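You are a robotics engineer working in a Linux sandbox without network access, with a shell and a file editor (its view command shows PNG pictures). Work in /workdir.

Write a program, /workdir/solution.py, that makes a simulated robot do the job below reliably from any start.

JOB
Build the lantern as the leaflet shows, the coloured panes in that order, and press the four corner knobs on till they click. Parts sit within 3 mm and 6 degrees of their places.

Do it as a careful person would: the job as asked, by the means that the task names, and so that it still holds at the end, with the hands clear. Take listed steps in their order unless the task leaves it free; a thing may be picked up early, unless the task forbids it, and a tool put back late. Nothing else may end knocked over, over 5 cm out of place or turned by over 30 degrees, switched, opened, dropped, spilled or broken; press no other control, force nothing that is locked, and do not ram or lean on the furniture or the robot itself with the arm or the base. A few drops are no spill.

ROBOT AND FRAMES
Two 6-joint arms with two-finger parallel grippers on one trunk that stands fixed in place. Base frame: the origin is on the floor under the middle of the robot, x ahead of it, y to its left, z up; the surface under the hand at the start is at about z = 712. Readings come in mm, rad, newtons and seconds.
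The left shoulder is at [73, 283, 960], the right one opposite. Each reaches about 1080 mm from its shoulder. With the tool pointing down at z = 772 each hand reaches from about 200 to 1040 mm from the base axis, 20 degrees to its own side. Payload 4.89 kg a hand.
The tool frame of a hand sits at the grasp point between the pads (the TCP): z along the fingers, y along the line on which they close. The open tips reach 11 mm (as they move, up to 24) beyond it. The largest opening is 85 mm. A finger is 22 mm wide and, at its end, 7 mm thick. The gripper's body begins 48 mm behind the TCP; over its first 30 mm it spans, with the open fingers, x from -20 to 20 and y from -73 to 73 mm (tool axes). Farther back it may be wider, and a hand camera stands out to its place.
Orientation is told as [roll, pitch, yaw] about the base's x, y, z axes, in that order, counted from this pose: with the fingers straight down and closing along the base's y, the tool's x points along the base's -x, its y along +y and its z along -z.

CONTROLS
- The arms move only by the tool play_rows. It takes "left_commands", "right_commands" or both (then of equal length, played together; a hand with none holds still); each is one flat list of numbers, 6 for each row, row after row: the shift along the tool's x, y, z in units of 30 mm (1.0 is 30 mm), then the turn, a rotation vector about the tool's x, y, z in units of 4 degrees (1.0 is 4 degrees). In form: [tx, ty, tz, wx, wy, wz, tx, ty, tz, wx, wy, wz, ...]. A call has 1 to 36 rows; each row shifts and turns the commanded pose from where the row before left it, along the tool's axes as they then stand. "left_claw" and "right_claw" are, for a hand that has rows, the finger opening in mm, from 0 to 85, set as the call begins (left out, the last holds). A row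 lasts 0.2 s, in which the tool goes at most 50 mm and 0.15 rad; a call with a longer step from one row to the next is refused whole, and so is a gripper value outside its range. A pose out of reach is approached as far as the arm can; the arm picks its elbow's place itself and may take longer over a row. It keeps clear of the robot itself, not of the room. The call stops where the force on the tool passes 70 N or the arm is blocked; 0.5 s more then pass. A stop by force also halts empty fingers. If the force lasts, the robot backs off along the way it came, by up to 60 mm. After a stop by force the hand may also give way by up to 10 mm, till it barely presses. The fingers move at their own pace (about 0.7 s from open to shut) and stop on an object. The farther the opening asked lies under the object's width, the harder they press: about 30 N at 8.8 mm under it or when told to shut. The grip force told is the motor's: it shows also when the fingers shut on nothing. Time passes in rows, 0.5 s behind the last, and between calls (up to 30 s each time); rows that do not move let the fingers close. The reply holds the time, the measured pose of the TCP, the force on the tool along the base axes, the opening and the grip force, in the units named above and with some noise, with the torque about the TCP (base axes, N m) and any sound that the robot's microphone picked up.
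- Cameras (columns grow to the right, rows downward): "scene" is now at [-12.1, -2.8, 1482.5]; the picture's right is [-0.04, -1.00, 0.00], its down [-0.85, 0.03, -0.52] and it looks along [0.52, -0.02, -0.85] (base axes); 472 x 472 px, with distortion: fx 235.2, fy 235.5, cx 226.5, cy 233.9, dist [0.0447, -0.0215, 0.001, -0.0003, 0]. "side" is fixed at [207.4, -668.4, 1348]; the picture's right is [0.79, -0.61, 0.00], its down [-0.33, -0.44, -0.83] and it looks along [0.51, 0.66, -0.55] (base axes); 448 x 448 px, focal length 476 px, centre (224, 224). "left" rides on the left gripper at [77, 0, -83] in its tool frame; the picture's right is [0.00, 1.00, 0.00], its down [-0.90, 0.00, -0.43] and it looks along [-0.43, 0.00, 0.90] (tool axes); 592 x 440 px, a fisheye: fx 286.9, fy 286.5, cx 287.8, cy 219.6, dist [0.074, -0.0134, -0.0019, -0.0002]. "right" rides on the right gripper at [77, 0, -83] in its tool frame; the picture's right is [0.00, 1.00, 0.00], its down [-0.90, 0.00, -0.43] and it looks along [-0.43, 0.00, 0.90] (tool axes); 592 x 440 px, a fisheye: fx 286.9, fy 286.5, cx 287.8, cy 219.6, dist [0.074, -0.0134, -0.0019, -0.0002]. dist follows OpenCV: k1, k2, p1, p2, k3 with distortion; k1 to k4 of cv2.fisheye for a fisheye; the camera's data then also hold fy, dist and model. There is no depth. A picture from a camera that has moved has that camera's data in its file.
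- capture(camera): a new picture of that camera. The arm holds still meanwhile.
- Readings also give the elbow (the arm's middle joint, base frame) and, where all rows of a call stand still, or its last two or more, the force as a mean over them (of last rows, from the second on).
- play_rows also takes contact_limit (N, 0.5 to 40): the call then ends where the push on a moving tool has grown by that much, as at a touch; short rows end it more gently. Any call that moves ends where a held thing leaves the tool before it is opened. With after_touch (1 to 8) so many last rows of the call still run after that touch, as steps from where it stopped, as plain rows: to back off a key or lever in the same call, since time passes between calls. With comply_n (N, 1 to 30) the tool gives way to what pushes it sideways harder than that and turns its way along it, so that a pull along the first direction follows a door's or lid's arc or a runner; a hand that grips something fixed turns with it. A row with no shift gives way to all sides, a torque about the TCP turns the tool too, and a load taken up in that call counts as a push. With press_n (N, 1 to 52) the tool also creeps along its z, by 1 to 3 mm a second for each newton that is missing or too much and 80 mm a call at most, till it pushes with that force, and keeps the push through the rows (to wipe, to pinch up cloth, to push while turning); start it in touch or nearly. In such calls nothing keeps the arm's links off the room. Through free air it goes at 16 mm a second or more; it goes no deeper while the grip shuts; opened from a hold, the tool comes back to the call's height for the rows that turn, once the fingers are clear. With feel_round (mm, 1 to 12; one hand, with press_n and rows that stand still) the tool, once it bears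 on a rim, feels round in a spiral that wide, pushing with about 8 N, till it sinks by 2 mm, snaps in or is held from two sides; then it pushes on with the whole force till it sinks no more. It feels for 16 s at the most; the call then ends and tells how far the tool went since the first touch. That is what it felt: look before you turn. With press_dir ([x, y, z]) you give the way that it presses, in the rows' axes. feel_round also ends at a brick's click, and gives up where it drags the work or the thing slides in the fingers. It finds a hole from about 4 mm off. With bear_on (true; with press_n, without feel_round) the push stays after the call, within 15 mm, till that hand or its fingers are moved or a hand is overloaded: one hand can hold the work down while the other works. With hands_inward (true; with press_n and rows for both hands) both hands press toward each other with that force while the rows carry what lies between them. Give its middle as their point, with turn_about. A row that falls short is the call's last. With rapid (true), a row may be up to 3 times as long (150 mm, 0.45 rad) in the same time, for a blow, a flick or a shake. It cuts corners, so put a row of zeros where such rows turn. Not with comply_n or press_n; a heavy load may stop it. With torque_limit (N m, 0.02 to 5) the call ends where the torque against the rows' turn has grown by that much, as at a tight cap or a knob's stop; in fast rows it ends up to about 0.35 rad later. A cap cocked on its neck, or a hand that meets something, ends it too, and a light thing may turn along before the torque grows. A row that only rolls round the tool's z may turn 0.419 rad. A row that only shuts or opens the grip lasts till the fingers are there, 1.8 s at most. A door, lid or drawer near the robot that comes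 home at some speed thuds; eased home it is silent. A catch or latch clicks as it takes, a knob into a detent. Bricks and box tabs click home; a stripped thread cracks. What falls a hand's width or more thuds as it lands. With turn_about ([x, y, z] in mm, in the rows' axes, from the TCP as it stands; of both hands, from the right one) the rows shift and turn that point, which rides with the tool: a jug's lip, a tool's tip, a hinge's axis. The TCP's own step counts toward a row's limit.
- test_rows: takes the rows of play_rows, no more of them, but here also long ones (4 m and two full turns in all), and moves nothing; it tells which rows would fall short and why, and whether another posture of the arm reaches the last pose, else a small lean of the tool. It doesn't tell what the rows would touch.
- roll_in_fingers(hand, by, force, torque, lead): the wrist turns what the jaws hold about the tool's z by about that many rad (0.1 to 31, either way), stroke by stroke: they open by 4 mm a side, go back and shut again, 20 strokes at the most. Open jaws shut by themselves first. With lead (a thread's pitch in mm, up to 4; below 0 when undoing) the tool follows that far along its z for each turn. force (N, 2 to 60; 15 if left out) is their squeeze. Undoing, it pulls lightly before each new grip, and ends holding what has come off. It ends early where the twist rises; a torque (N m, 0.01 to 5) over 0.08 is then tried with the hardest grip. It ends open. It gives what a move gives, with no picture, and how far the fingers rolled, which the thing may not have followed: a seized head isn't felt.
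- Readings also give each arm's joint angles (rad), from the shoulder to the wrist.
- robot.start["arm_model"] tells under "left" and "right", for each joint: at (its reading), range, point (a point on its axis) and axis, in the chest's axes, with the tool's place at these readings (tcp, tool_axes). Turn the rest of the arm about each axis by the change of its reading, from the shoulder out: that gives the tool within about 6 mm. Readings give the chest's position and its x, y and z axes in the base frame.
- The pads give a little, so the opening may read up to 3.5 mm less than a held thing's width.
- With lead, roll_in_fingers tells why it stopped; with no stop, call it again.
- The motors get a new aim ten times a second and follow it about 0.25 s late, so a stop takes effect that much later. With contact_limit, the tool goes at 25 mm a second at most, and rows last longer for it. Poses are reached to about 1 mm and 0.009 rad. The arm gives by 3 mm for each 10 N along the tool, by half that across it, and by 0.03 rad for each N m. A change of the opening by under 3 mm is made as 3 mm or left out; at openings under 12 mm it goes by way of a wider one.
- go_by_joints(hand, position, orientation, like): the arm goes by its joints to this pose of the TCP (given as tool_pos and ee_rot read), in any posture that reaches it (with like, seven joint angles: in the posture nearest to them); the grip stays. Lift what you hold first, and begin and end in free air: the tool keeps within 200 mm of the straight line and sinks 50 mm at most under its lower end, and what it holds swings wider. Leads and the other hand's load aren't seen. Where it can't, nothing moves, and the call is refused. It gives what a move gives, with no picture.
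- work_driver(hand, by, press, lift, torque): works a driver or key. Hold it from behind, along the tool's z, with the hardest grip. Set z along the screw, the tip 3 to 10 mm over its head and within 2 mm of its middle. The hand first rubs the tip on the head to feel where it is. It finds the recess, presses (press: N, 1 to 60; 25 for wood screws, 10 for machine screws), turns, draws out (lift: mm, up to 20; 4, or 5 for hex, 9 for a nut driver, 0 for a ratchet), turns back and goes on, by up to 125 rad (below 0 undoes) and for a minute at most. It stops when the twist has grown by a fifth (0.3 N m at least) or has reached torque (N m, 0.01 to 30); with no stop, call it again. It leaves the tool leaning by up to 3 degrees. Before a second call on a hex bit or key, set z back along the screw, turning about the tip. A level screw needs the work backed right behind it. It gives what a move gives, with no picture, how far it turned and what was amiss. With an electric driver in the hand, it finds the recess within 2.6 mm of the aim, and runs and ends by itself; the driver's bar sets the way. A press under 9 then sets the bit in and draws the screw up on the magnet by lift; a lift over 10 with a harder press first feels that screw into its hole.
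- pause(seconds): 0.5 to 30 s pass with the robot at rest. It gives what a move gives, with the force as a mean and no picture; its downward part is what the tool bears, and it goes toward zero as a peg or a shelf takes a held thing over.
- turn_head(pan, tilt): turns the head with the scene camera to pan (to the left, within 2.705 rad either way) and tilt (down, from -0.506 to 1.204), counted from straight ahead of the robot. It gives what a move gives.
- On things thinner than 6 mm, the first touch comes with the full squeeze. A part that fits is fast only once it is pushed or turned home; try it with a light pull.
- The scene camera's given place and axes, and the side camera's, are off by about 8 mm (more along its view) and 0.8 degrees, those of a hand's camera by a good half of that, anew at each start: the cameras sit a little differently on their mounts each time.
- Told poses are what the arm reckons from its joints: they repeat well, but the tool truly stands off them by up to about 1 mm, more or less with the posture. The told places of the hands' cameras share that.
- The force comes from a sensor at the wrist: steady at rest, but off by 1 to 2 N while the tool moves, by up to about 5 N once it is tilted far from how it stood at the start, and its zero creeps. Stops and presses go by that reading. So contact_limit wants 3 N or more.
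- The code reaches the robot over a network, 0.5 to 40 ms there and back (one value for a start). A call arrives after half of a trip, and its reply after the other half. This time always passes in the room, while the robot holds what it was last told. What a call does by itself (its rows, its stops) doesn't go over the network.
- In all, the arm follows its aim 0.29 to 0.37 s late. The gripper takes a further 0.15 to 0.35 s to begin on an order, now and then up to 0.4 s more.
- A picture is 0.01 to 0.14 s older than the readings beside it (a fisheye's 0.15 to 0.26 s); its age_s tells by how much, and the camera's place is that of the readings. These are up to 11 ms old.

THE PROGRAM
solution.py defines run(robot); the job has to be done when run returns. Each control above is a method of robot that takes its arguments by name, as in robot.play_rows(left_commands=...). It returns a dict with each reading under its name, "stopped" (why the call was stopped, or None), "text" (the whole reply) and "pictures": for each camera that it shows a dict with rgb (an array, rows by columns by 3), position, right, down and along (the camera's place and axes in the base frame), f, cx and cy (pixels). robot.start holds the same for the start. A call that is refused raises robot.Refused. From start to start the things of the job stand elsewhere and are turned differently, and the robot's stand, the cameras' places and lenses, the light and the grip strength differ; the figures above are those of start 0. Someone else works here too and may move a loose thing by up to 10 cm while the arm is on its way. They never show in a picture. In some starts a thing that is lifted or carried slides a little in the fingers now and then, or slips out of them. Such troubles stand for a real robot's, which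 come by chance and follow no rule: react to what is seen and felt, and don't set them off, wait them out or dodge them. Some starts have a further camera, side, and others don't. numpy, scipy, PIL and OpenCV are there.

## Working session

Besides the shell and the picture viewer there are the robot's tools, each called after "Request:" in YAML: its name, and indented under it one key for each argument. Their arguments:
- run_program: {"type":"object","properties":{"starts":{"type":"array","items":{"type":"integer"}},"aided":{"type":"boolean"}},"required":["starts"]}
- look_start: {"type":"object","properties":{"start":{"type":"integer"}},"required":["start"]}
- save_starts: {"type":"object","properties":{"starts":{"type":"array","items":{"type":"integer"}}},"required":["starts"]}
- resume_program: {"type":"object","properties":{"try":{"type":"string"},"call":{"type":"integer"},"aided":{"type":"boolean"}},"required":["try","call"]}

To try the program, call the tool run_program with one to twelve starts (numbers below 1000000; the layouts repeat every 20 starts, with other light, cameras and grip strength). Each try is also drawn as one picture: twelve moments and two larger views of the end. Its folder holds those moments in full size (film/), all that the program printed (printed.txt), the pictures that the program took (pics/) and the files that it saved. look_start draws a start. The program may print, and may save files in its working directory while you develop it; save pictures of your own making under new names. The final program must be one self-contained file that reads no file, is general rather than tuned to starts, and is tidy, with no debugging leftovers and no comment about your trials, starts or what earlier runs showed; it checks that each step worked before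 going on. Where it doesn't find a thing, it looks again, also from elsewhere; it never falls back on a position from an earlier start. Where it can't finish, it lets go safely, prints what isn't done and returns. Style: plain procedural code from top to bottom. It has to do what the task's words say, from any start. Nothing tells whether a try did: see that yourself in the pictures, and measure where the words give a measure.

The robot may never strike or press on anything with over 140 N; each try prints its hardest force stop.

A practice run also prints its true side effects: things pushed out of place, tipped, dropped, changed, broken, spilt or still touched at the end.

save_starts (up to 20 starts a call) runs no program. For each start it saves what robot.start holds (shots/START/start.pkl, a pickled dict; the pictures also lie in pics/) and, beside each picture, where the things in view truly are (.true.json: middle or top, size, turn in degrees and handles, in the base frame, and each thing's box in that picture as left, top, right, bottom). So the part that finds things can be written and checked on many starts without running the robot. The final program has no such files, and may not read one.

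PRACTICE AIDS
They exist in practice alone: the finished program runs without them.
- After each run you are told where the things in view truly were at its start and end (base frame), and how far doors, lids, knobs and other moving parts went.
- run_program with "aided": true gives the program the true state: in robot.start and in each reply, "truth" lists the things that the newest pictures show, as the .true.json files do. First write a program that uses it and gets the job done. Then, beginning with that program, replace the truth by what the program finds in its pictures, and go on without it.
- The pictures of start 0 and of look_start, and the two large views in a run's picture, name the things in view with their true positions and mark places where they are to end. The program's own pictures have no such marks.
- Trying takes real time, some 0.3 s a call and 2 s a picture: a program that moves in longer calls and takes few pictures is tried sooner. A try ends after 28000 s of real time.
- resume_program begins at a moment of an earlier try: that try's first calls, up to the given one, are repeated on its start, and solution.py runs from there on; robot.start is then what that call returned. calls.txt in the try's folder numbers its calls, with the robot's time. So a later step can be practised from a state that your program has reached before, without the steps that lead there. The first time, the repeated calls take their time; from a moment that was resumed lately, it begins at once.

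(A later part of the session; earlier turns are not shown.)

View /workdir/view/right0.png

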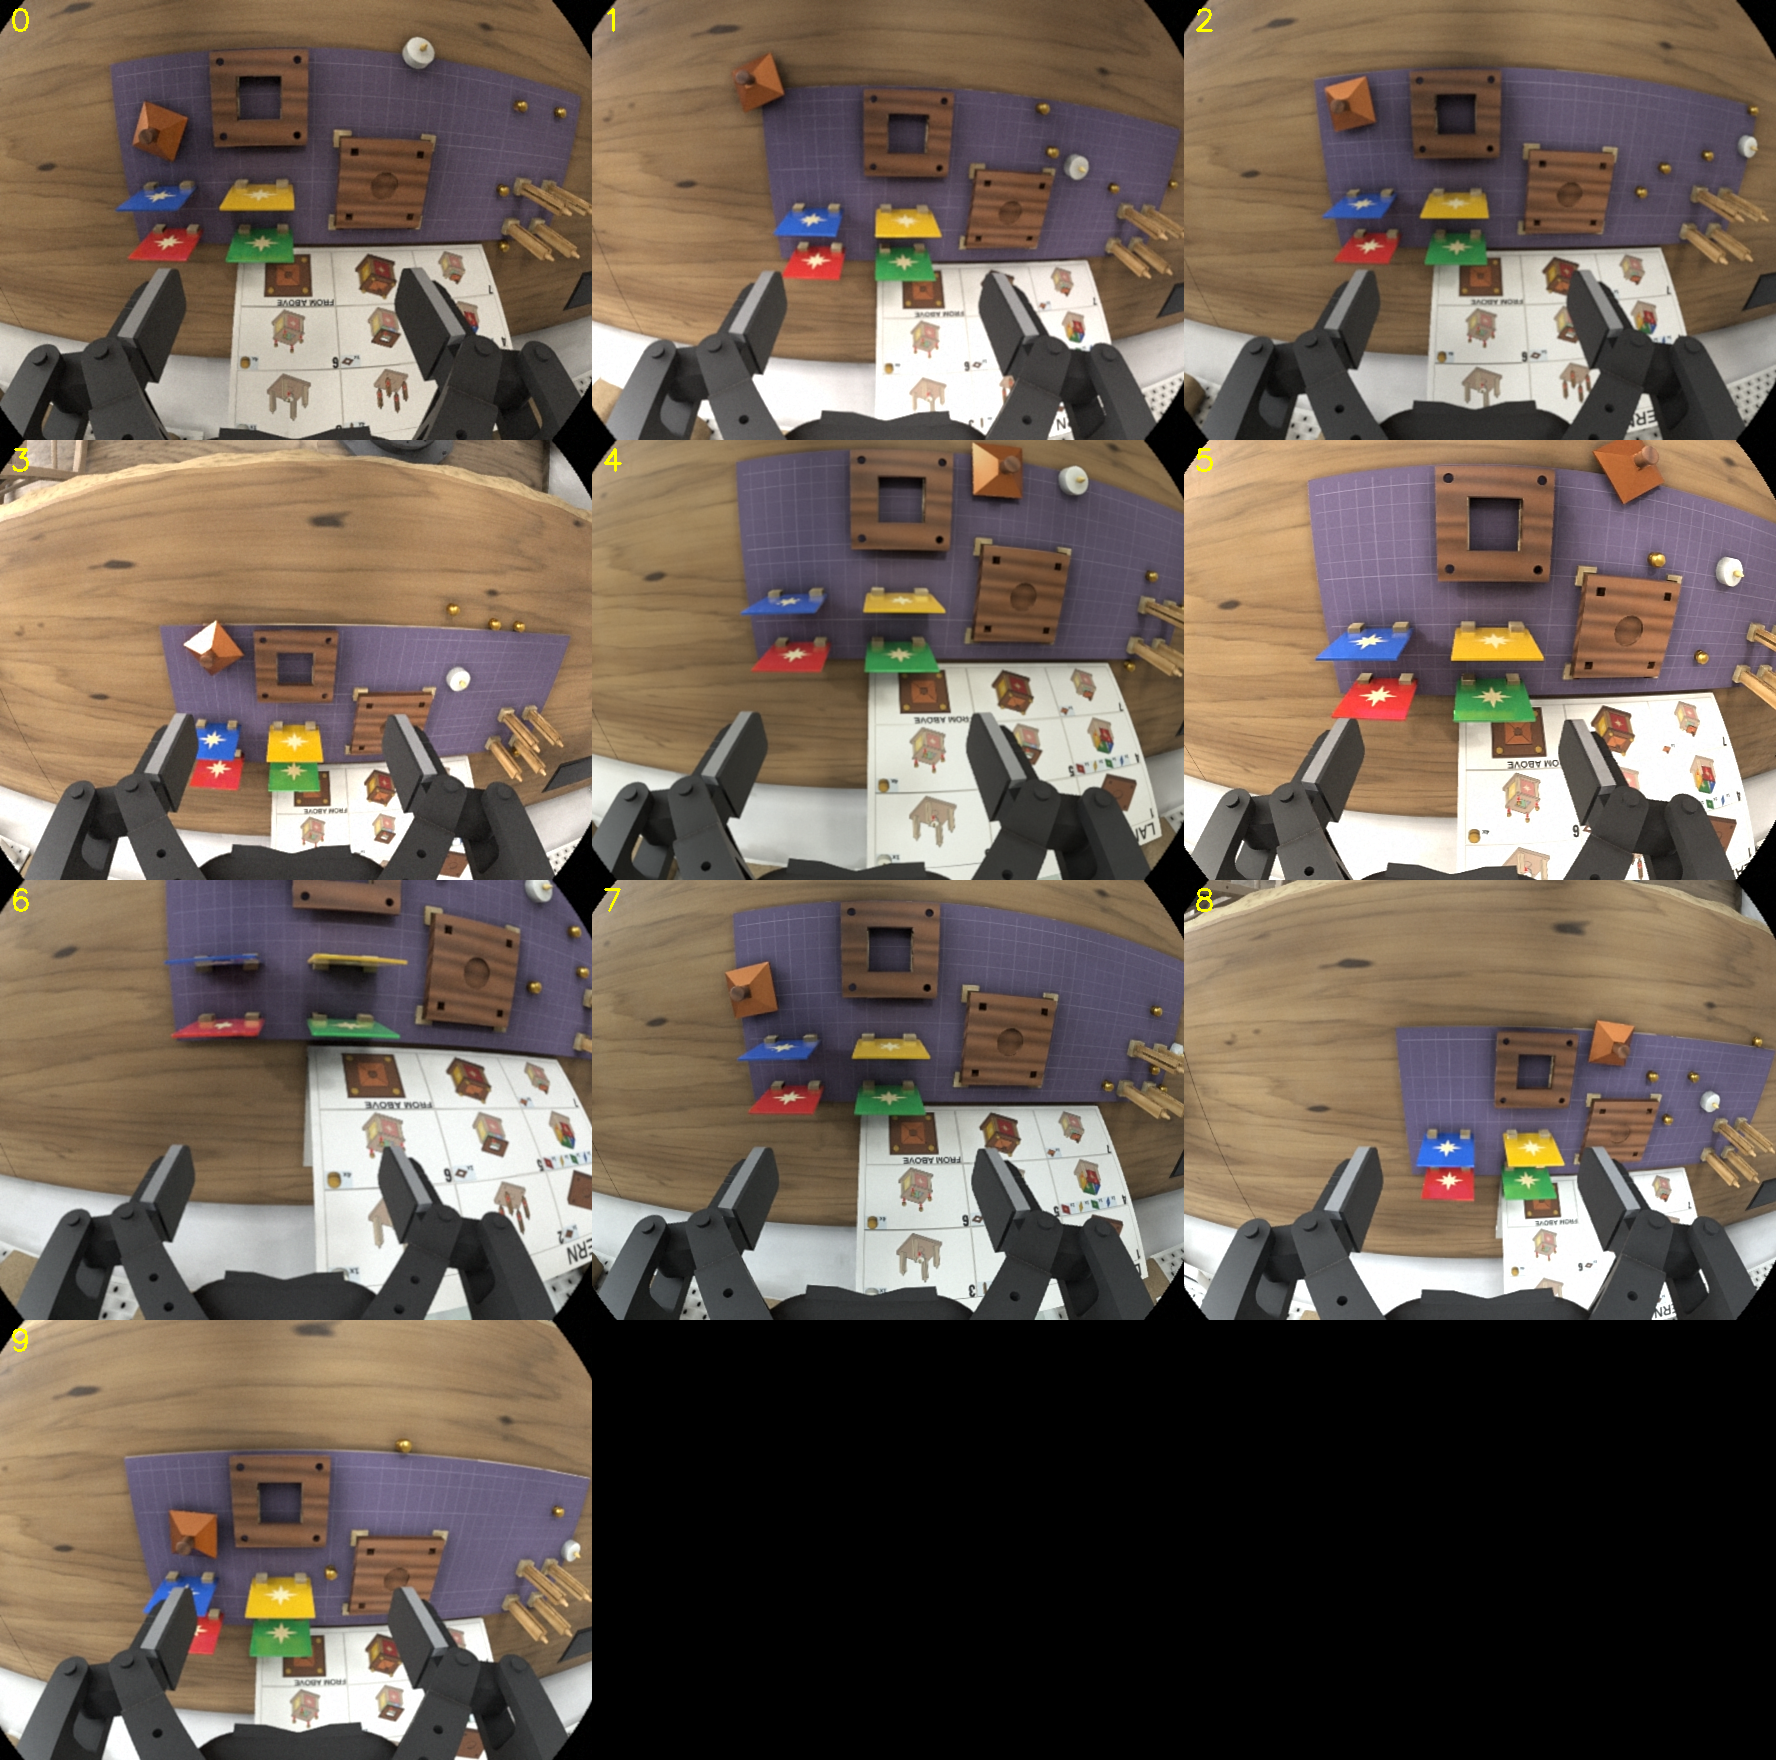

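```bash
cd /workdir; mkdir -p dev; cat > dev/explib.py <<'E'
import numpy as np, cv2, pickle
from scipy.spatial.transform import Rotation as Rot
DOWN=np.diag([-1.,1.,-1.])
def ori(yaw=0,pitch=0,roll=0):
    return Rot.from_euler('xyz',[roll,pitch,yaw],degrees=True).as_matrix()@DOWN
S={}
def init(robot):
    S['robot']=robot; S['r']=robot.start; S['n']=0
def pose(h):
    r=S['r']; return np.array(r[h+'_tool_pos'],float), Rot.from_euler('xyz',r[h+'_ee_rot']).as_matrix()@DOWN
def rows_to(p0,R0,p1,R1,step=40,turn=0.13):
    rv=Rot.from_matrix(R0.T@R1).as_rotvec()
    n=max(1,int(np.ceil(max(np.linalg.norm(p1-p0)/step,np.linalg.norm(rv)/turn))))
    out=[];R=R0
    for i in range(n):
        out.append(list(R.T@(p1-p0)/n/30)+list(np.degrees(rv/n)/4))
        R=R@Rot.from_rotvec(rv/n).as_matrix()
    return out
def play(h,rows,claw=None,**kw):
    for i in range(0,len(rows),36):
        a={h+'_commands':[float(v) for r in rows[i:i+36] for v in r]}
        if claw is not None: a[h+'_claw']=claw
        S['r']=S['robot'].play_rows(**a,**kw)
        if S['r']['stopped']: break
    return S['r']
def move(h,p,R=None,claw=None,step=40,**kw):
    p0,R0=pose(h)
    r=play(h,rows_to(p0,R0,np.array(p,float),R0 if R is None else R,step),claw,**kw)
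    print('move',h,np.round(p,1),'->',r[h+'_tool_pos'],r[h+'_ee_rot'],'F',r[h+'_ft_force'],'w',r[h+'_width'],r['stopped'],'t',r['t'])
    return r
def snap(cam,name):
    r=S['robot'].capture(camera=cam)
    pic=dict(r['pictures'][cam])
    if cam in('left','right'):
        pic['tcp']=pose(cam)
    pickle.dump(pic,open(name+'.pkl','wb'))
    return r
E
cat > dev/exp1.py <<'E'
def run(robot):
    init(robot)
    r=move('right',[640,-100,1000],ori(0,-20))
    print(r['text']); print(r.keys(), list(r.get('pictures',{})))
    r=snap('right','l0'); print(r['text'], r.keys())
    move('right',[740,-120,980],ori(0,-30)); snap('right','l1')
    move('right',[780,-120,1000],ori(0,-40)); snap('right','l2')
    move('right',[780,20,1000],ori(0,-40)); snap('right','l3')
    move('right',[740,20,940],ori(0,-35)); snap('right','l4')
    move('right',[740,-120,940],ori(0,-35)); snap('right','l5')
    snap('side','s');snap('scene','sc')
E
cat dev/explib.py dev/exp1.py > solution.py
```

```text
(no output)
```

Request:
run_program:
  starts: [0]
  aided: true

```text
start 0: the program ran to its end; ended at 8 s after 14 calls; force stops 0; side effects: none; picture: runs/002_start0/film.png
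truly, at the start (base frame, mm): grooved lantern post middle [775.0, 280.0, 778.0], turned -90.0 degrees; grooved lantern post middle [775.0, 210.0, 778.0], turned -90.0 degrees; grooved lantern post middle [700.0, 280.0, 778.0], turned 0.0 degrees; grooved lantern post middle [700.0, 210.0, 778.0], turned 0.0 degrees; red resin pane middle [779.0, -355.0, 763.0], turned -90.0 degrees; yellow resin pane middle [709.0, -220.0, 763.0], turned -90.0 degrees; green resin pane middle [779.0, -220.0, 763.0], turned -90.0 degrees; blue resin pane middle [709.0, -355.0, 763.0], turned -90.0 degrees; battery tea light middle [519.0, -17.0, 735.0], turned -168.0 degrees; lantern top frame middle [590.0, -220.0, 730.0], turned -90.0 degrees; copper lantern roof middle [627.0, -359.0, 744.0], turned -115.0 degrees; corner knob middle [707.0, 165.0, 728.0], turned 160.0 degrees; corner knob middle [570.0, 167.0, 728.0], turned -77.0 degrees; corner knob middle [817.0, 213.0, 722.0], turned -170.0 degrees; corner knob middle [565.0, 264.0, 728.0], turned -115.0 degrees; lantern base middle [705.0, -50.0, 726.0], turned -90.0 degrees
truly, at the end (base frame, mm): grooved lantern post middle [775.0, 280.0, 778.0], turned -90.0 degrees; grooved lantern post middle [775.0, 210.0, 778.0], turned -90.0 degrees; grooved lantern post middle [700.0, 280.0, 778.0], turned 0.0 degrees; grooved lantern post middle [700.0, 210.0, 778.0], turned 0.0 degrees; red resin pane middle [779.0, -355.0, 763.0], turned -90.0 degrees; yellow resin pane middle [709.0, -220.0, 763.0], turned -90.0 degrees; green resin pane middle [779.0, -220.0, 763.0], turned -90.0 degrees; blue resin pane middle [709.0, -355.0, 763.0], turned -90.0 degrees; battery tea light middle [519.0, -17.0, 735.0], turned -168.0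 degrees; lantern top frame middle [590.0, -220.0, 730.0], turned -90.0 degrees; copper lantern roof middle [627.0, -359.0, 744.0], turned -115.0 degrees; corner knob middle [707.0, 165.0, 728.0], turned 160.0 degrees; corner knob middle [570.0, 167.0, 728.0], turned -77.0 degrees; corner knob middle [817.0, 213.0, 722.0], turned -170.0 degrees; corner knob middle [565.0, 264.0, 728.0], turned -115.0 degrees; lantern base middle [705.0, -50.0, 726.0], turned -90.0 degrees
move right [ 640 -100 1000] -> [639.4, -100.1, 1000.0] [0.002, -0.349, -0.002] F [0.3, -0.9, 0.8] w 85.2 None t 1.3
t: 1.3
left_tool_pos: [662.6, 342.8, 1046.9]
left_ee_rot: [0.0, 0.0, 0.0]
left_ft_force: [-0.2, 0.4, 0.1]
left_ft_torque: [-0.05, -0.03, 0.0]
left_width: 85.2
left_finger_force: 0.1
left_joint angles: [-0.094, 0.26, 0.0, 1.522, 1.78, 1.571, -0.094]
left_elbow: [169.1, 423.0, 1371.0]
right_tool_pos: [639.4, -100.1, 1000.0]
right_ee_rot: [0.002, -0.349, -0.002]
right_ft_force: [0.3, -0.9, 0.8]
right_ft_torque: [0.17, 0.06, 0.06]
right_width: 85.2
right_finger_force: 0.0
right_joint angles: [0.342, 0.304, 0.0, 1.717, 2.353, 1.684, 0.325]
right_elbow: [177.9, -370.9, 1364.9]
right joints allow a turn about the tool's z of: [2.618, -3.316]
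chest position: [-0.1, 0.0, 959.9]
chest axes: [[1.0, 0.0, 0.0], [0.0, 1.0, -0.0001], [0.0, 0.0001, 1.0]]
head pan, tilt: [-0.037, 1.019]
dict_keys(['stopped', 'text', 't', 'left_tool_pos', 'left_ee_rot', 'left_ft_force', 'left_ft_torque', 'left_width', 'left_finger_force', 'left_joint angles', 'left_elbow', 'right_tool_pos', 'right_ee_rot', 'right_ft_force', 'right_ft_torque', 'right_width', 'right_finger_force', 'right_joint angles', 'right_elbow', "right joints allow a turn about the tool's z of", 'chest position', 'chest axes', 'head pan, tilt', 'truth', 'pictures']) []
taken dict_keys(['stopped', 'text', 'taken', 'truth', 'pictures'])
move right [ 740 -120  980] -> [740.7, -119.9, 979.8] [-0.005, -0.517, 0.002] F [0.3, -0.8, 0.6] w 85.2 None t 2.6
move right [ 780 -120 1000] -> [779.7, -119.7, 1000.6] [0.009, -0.703, -0.003] F [0.2, -0.9, 1.7] w 85.2 None t 3.8
move right [ 780   20 1000] -> [779.8, 20.2, 999.8] [-0.005, -0.702, 0.002] F [0.4, -1.5, 1.3] w 85.2 None t 5.3
move right [740  20 940] -> [740.4, 19.4, 939.9] [0.002, -0.612, -0.002] F [0.0, -1.2, 1.2] w 85.2 None t 6.4
move right [ 740 -120  940] -> [739.7, -119.7, 939.9] [0.004, -0.612, 0.0] F [0.5, -1.1, 1.5] w 85.2 None t 7.9
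```

```bash
cd /workdir; ls -R runs/002_start0 | head -50; cat runs/002_start0/calls.txt; python3 -c "
import pickle,numpy as np,cv2,glob
ims=[]
for i in range(6):
    p=pickle.load(open(glob.glob(f'runs/002_start0/**/l{i}.pkl',recursive=True)[0],'rb'))
    ims.append(p['rgb'][::-1,::-1,::-1])
cv2.imwrite('view/a.png',np.vstack([np.hstack(ims[:3]),np.hstack(ims[3:])]))
"
```

```text
runs/002_start0:
calls.txt
film
film.png
l0.pkl
l1.pkl
l2.pkl
l3.pkl
l4.pkl
l5.pkl
pics
printed.txt
s.pkl
sc.pkl
solution.py

runs/002_start0/film:
00_0s.png
01_0s.png
02_5s.png
03_5s.png
04_5s.png
05_5s.png
06_8s.png
07_8s.png
08_8s.png
09_8s.png
10_8s.png
11_8s.png

runs/002_start0/pics:
000_left.json
000_left.png
000_right.json
000_right.png
000_scene.json
000_scene.png
000_side.json
000_side.png
002_right.json
002_right.png
004_right.json
004_right.png
006_right.json
006_right.png
009_right.json
009_right.png
011_right.json
011_right.png
013_right.json
1 1.3 s play_rows
2 1.3 s capture
3 2.6 s play_rows
4 2.7 s capture
5 3.8 s play_rows
6 3.8 s capture
7 5.3 s play_rows
8 5.3 s capture
9 6.4 s play_rows
10 6.4 s capture
11 7.9 s play_rows
12 8.0 s capture
13 8.0 s capture
14 8.0 s capture
```

View /workdir/view/a.png

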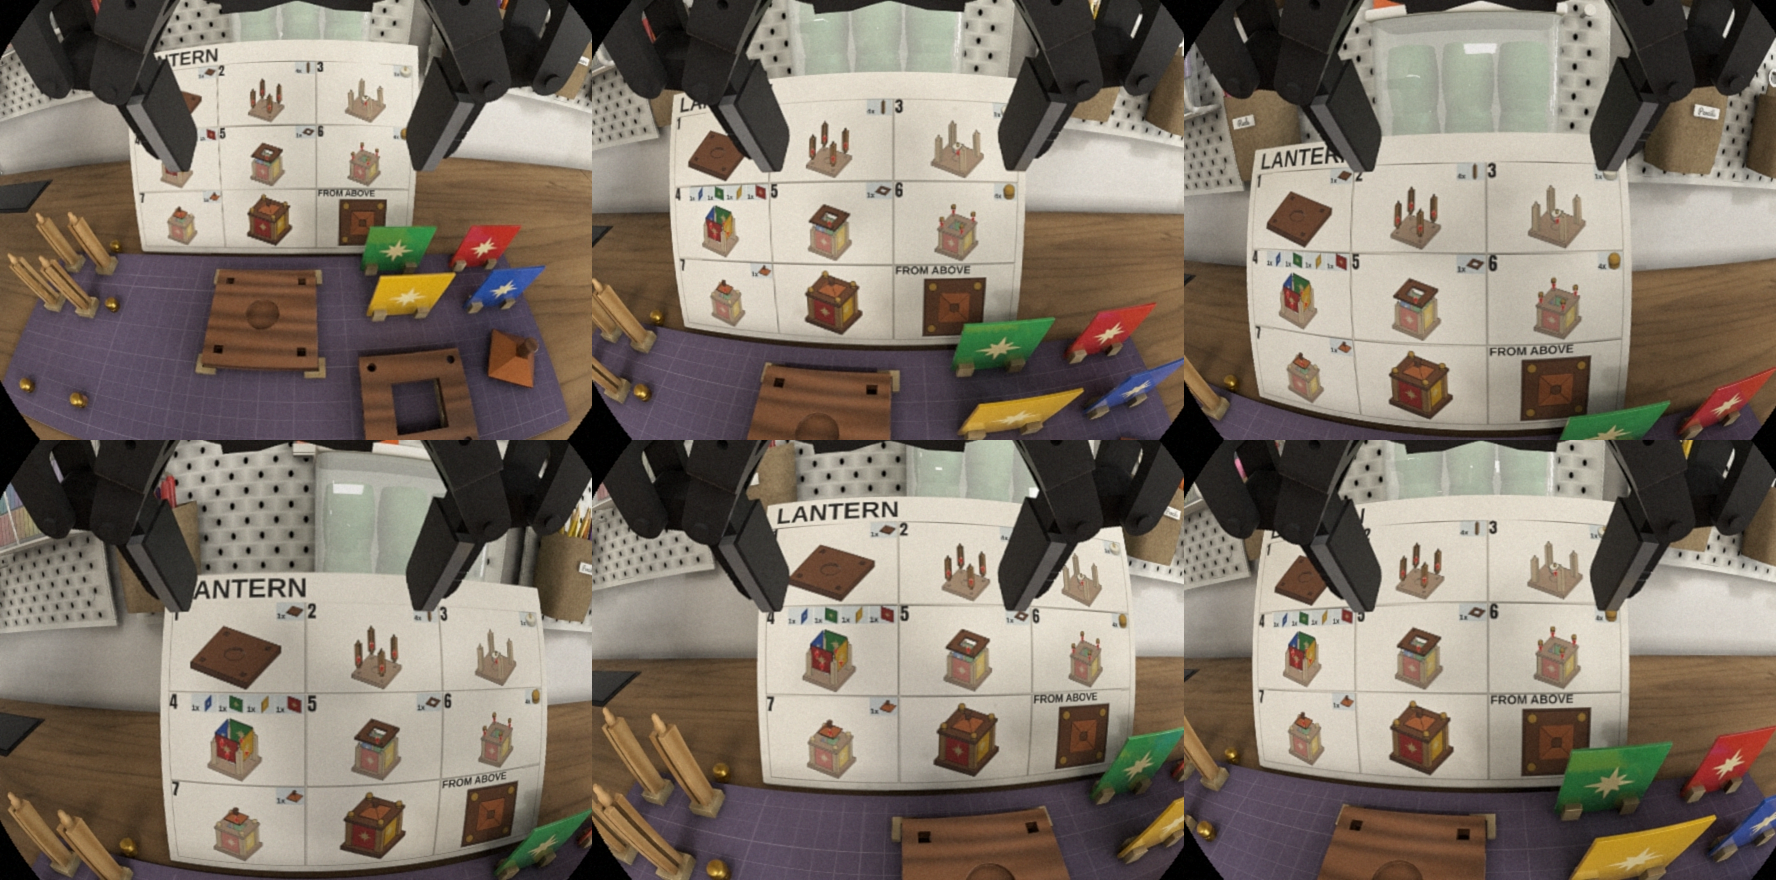

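```bash
cd /workdir; cat > dev/exp2.py <<'E'
def run(robot):
    init(robot)
    move('right',[740,-50,980],ori(0,-30))
    move('right',[830,50,890],ori(0,-35)); snap('right','l0')
    move('right',[830,-50,890],ori(0,-35)); snap('right','l1')
    move('right',[800,-50,830],ori(0,-30)); snap('right','l2')
    move('right',[830,-150,890],ori(0,-35)); snap('right','l3')
    move('right',[860,-50,950],ori(0,-35)); snap('right','l4')
    move('right',[720,-50,900],ori(0,0))
    move('right',[720,-50,800],ori(0,0)); snap('right','b0')
    move('right',[740,-50,790],ori(0,20)); snap('right','b1')
    move('right',[720,-50,900],ori(0,0))
    move('right',[620,-220,900],ori(0,0))
    move('right',[610,-220,800],ori(0,0)); snap('right','f0')
    move('right',[610,-220,790],ori(0,-30)); snap('right','f1')
    move('right',[640,-359,810],ori(0,0)); snap('right','r0')
    move('right',[620,-359,790],ori(0,-30)); snap('right','r1')
    move('right',[620,-220,900],ori(0,0))
    move('right',[540,-17,800],ori(0,0)); snap('right','t0')
    move('right',[540,-17,900],ori(0,0))
    move('right',[540,-250,1000],ori(0,0))
    move('left',[720,245,880],ori(0,0)); snap('left','p0')
    move('left',[760,245,880],ori(0,20)); snap('left','p1')
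    move('left',[640,245,880],ori(0,0))
    move('left',[660,245,800],ori(0,-30)); snap('left','p2')
    move('left',[580,167,760],ori(0,0)); snap('left','k0')
    move('left',[575,167,750],ori(0,-35)); snap('left','k1')
    move('left',[560,245,880],ori(0,0))
E
cat dev/explib.py dev/exp2.py > solution.py
```

```text
(no output)
```

Request:
run_program:
  starts: [0]
  aided: true

```text
start 0: the program ran to its end; ended at 42 s after 43 calls; force stops 0; side effects: none; picture: runs/003_start0/film.png
truly, at the start (base frame, mm): grooved lantern post middle [775.0, 280.0, 778.0], turned -90.0 degrees; grooved lantern post middle [775.0, 210.0, 778.0], turned -90.0 degrees; grooved lantern post middle [700.0, 280.0, 778.0], turned 0.0 degrees; grooved lantern post middle [700.0, 210.0, 778.0], turned 0.0 degrees; red resin pane middle [779.0, -355.0, 763.0], turned -90.0 degrees; yellow resin pane middle [709.0, -220.0, 763.0], turned -90.0 degrees; green resin pane middle [779.0, -220.0, 763.0], turned -90.0 degrees; blue resin pane middle [709.0, -355.0, 763.0], turned -90.0 degrees; battery tea light middle [519.0, -17.0, 735.0], turned -168.0 degrees; lantern top frame middle [590.0, -220.0, 730.0], turned -90.0 degrees; copper lantern roof middle [627.0, -359.0, 744.0], turned -115.0 degrees; corner knob middle [707.0, 165.0, 728.0], turned 160.0 degrees; corner knob middle [570.0, 167.0, 728.0], turned -77.0 degrees; corner knob middle [817.0, 213.0, 722.0], turned -170.0 degrees; corner knob middle [565.0, 264.0, 728.0], turned -115.0 degrees; lantern base middle [705.0, -50.0, 726.0], turned -90.0 degrees
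truly, at the end (base frame, mm): grooved lantern post middle [775.0, 280.0, 778.0], turned -90.0 degrees; grooved lantern post middle [775.0, 210.0, 778.0], turned -90.0 degrees; grooved lantern post middle [700.0, 280.0, 778.0], turned 0.0 degrees; grooved lantern post middle [700.0, 210.0, 778.0], turned 0.0 degrees; red resin pane middle [779.0, -355.0, 763.0], turned -90.0 degrees; yellow resin pane middle [709.0, -220.0, 763.0], turned -90.0 degrees; green resin pane middle [779.0, -220.0, 763.0], turned -90.0 degrees; blue resin pane middle [709.0, -355.0, 763.0], turned -90.0 degrees; battery tea light middle [519.0, -17.0, 735.0], turned -168.0 degrees; lantern top frame middle [590.0, -220.0, 730.0], turned -90.0 degrees; copper lantern roof middle [627.0, -359.0, 744.0], turned -115.0 degrees; corner knob middle [707.0, 165.0, 728.0], turned 160.0 degrees; corner knob middle [570.0, 167.0, 728.0], turned -77.0 degrees; corner knob middle [817.0, 213.0, 722.0], turned -170.0 degrees; corner knob middle [565.0, 264.0, 728.0], turned -115.0 degrees; lantern project board middle [665.0, -50.0, 724.0], turned -90.0 degrees
truly, parts that move: middle desk unit top drawer slides from 0 (shut) to 313 (open) mm: 0 at the start, 0 to 0 on the way, 0 at the end
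] [-0.005, -0.524, -0.002] F [0.7, -1.2, 1.0] w 85.2 None t 5.9
move right [ 830 -150  890] -> [830.1, -150.2, 889.7] [0.004, -0.609, -0.004] F [-0.2, -1.2, 0.7] w 85.2 None t 7.4
move right [860 -50 950] -> [859.4, -49.4, 950.0] [0.0, -0.607, -0.003] F [0.6, -1.5, 1.2] w 85.2 None t 8.9
move right [720 -50 900] -> [720.3, -50.7, 899.2] [0.0, -0.005, 0.005] F [0.7, 0.3, -0.2] w 85.2 None t 10.7
move right [720 -50 800] -> [719.8, -50.9, 800.1] [0.0, 0.001, -0.004] F [0.4, 0.0, 0.2] w 85.2 None t 11.9
move right [740 -50 790] -> [739.8, -49.3, 790.1] [0.0, 0.349, 0.003] F [-0.4, 0.0, -0.7] w 85.2 None t 13.3
move right [720 -50 900] -> [720.3, -50.6, 899.4] [0.0, 0.0, 0.002] F [-0.1, -0.2, -0.2] w 85.2 None t 14.6
move right [ 620 -220  900] -> [619.5, -219.5, 900.7] [0.0, 0.0, 0.004] F [0.6, 0.5, -0.4] w 85.2 None t 16.4
move right [ 610 -220  800] -> [609.9, -220.0, 799.5] [-0.002, 0.002, -0.005] F [0.4, 0.0, 0.3] w 85.2 None t 17.7
move right [ 610 -220  790] -> [609.7, -219.9, 790.7] [0.002, -0.525, -0.005] F [0.7, -0.9, 1.3] w 85.2 None t 19.4
move right [ 640 -359  810] -> [640.7, -359.0, 809.6] [-0.002, 0.0, 0.005] F [0.3, 0.1, -0.2] w 85.2 None t 21.1
move right [ 620 -359  790] -> [619.7, -358.7, 789.7] [0.0, -0.525, -0.002] F [0.8, -1.0, 1.0] w 85.2 None t 22.9
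move right [ 620 -220  900] -> [620.2, -220.9, 900.5] [0.0, 0.002, -0.004] F [0.2, -0.4, -0.3] w 85.2 None t 24.6
move right [540 -17 800] -> [539.7, -17.0, 799.9] [0.003, 0.002, 0.003] F [0.2, -0.3, 0.0] w 85.2 None t 26.7
move right [540 -17 900] -> [539.6, -16.7, 900.2] [0.002, 0.0, 0.003] F [0.9, -0.3, -0.7] w 85.2 None t 28.0
move right [ 540 -250 1000] -> [538.7, -250.1, 1000.7] [0.002, -0.003, -0.004] F [0.6, 0.5, -0.1] w 85.2 None t 30.1
move left [720 245 880] -> [720.2, 245.1, 880.0] [0.001, 0.0, 0.0] F [-0.5, 0.3, 0.6] w 85.2 None t 32.0
move left [760 245 880] -> [759.9, 245.0, 880.3] [0.002, 0.351, 0.0] F [-0.2, -0.1, -0.1] w 85.2 None t 33.3
move left [640 245 880] -> [639.7, 245.1, 879.9] [-0.007, -0.003, 0.0] F [-0.1, 0.0, 0.0] w 85.2 None t 34.6
move left [660 245 800] -> [659.9, 245.3, 799.7] [0.003, -0.524, 0.0] F [-0.4, 0.4, 1.5] w 85.2 None t 36.3
move left [580 167 760] -> [580.1, 166.6, 760.2] [0.007, -0.002, 0.002] F [0.0, 0.6, 0.0] w 85.2 None t 38.0
move left [575 167 750] -> [574.7, 167.0, 750.2] [-0.007, -0.604, 0.002] F [-0.7, 1.0, 1.4] w 85.2 None t 39.8
move left [560 245 880] -> [559.3, 245.1, 879.8] [0.0, -0.005, -0.002] F [0.1, 0.4, 0.2] w 85.2 None t 41.5
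```

```bash
cd /workdir; cat > dev/mont.py <<'E'
import pickle,numpy as np,cv2,sys
# usage: mont.py out run scale cols name[:x0,y0,x1,y1] ...   (hand pictures are turned upright)
out,run,sc,cols=sys.argv[1],sys.argv[2],float(sys.argv[3]),int(sys.argv[4])
ims=[]
for a in sys.argv[5:]:
    n,_,box=a.partition(':')
    if n.endswith('.png'): im=cv2.imread(f'{run}/{n}')
    else: im=pickle.load(open(f'{run}/{n}.pkl','rb'))['rgb'][:,:,::-1]
    if im.shape[1]==592: im=im[::-1,::-1]
    if box:
        x0,y0,x1,y1=map(int,box.split(',')); im=im[y0:y1,x0:x1]
    im=cv2.resize(im,None,fx=sc,fy=sc,interpolation=cv2.INTER_CUBIC)
    cv2.putText(im,n,(5,20),0,.6,(0,255,255),1)
    ims.append(im)
H=max(i.shape[0] for i in ims);W=max(i.shape[1] for i in ims)
ims=[np.pad(i,((0,H-i.shape[0]),(0,W-i.shape[1]),(0,0))) for i in ims]
while len(ims)%cols: ims.append(ims[0]*0)
cv2.imwrite(out,np.vstack([np.hstack(ims[i:i+cols]) for i in range(0,len(ims),cols)]))
E
python3 dev/mont.py view/a.png runs/003_start0 1.6 2 l0 l1 l2 l4; python3 dev/mont.py view/b.png runs/003_start0 1 3 b0 b1 f0 f1 r0 r1 t0 k0 k1; python3 dev/mont.py view/c.png runs/003_start0 1.5 2 p0 p1 p2
```

```text
(no output)
```

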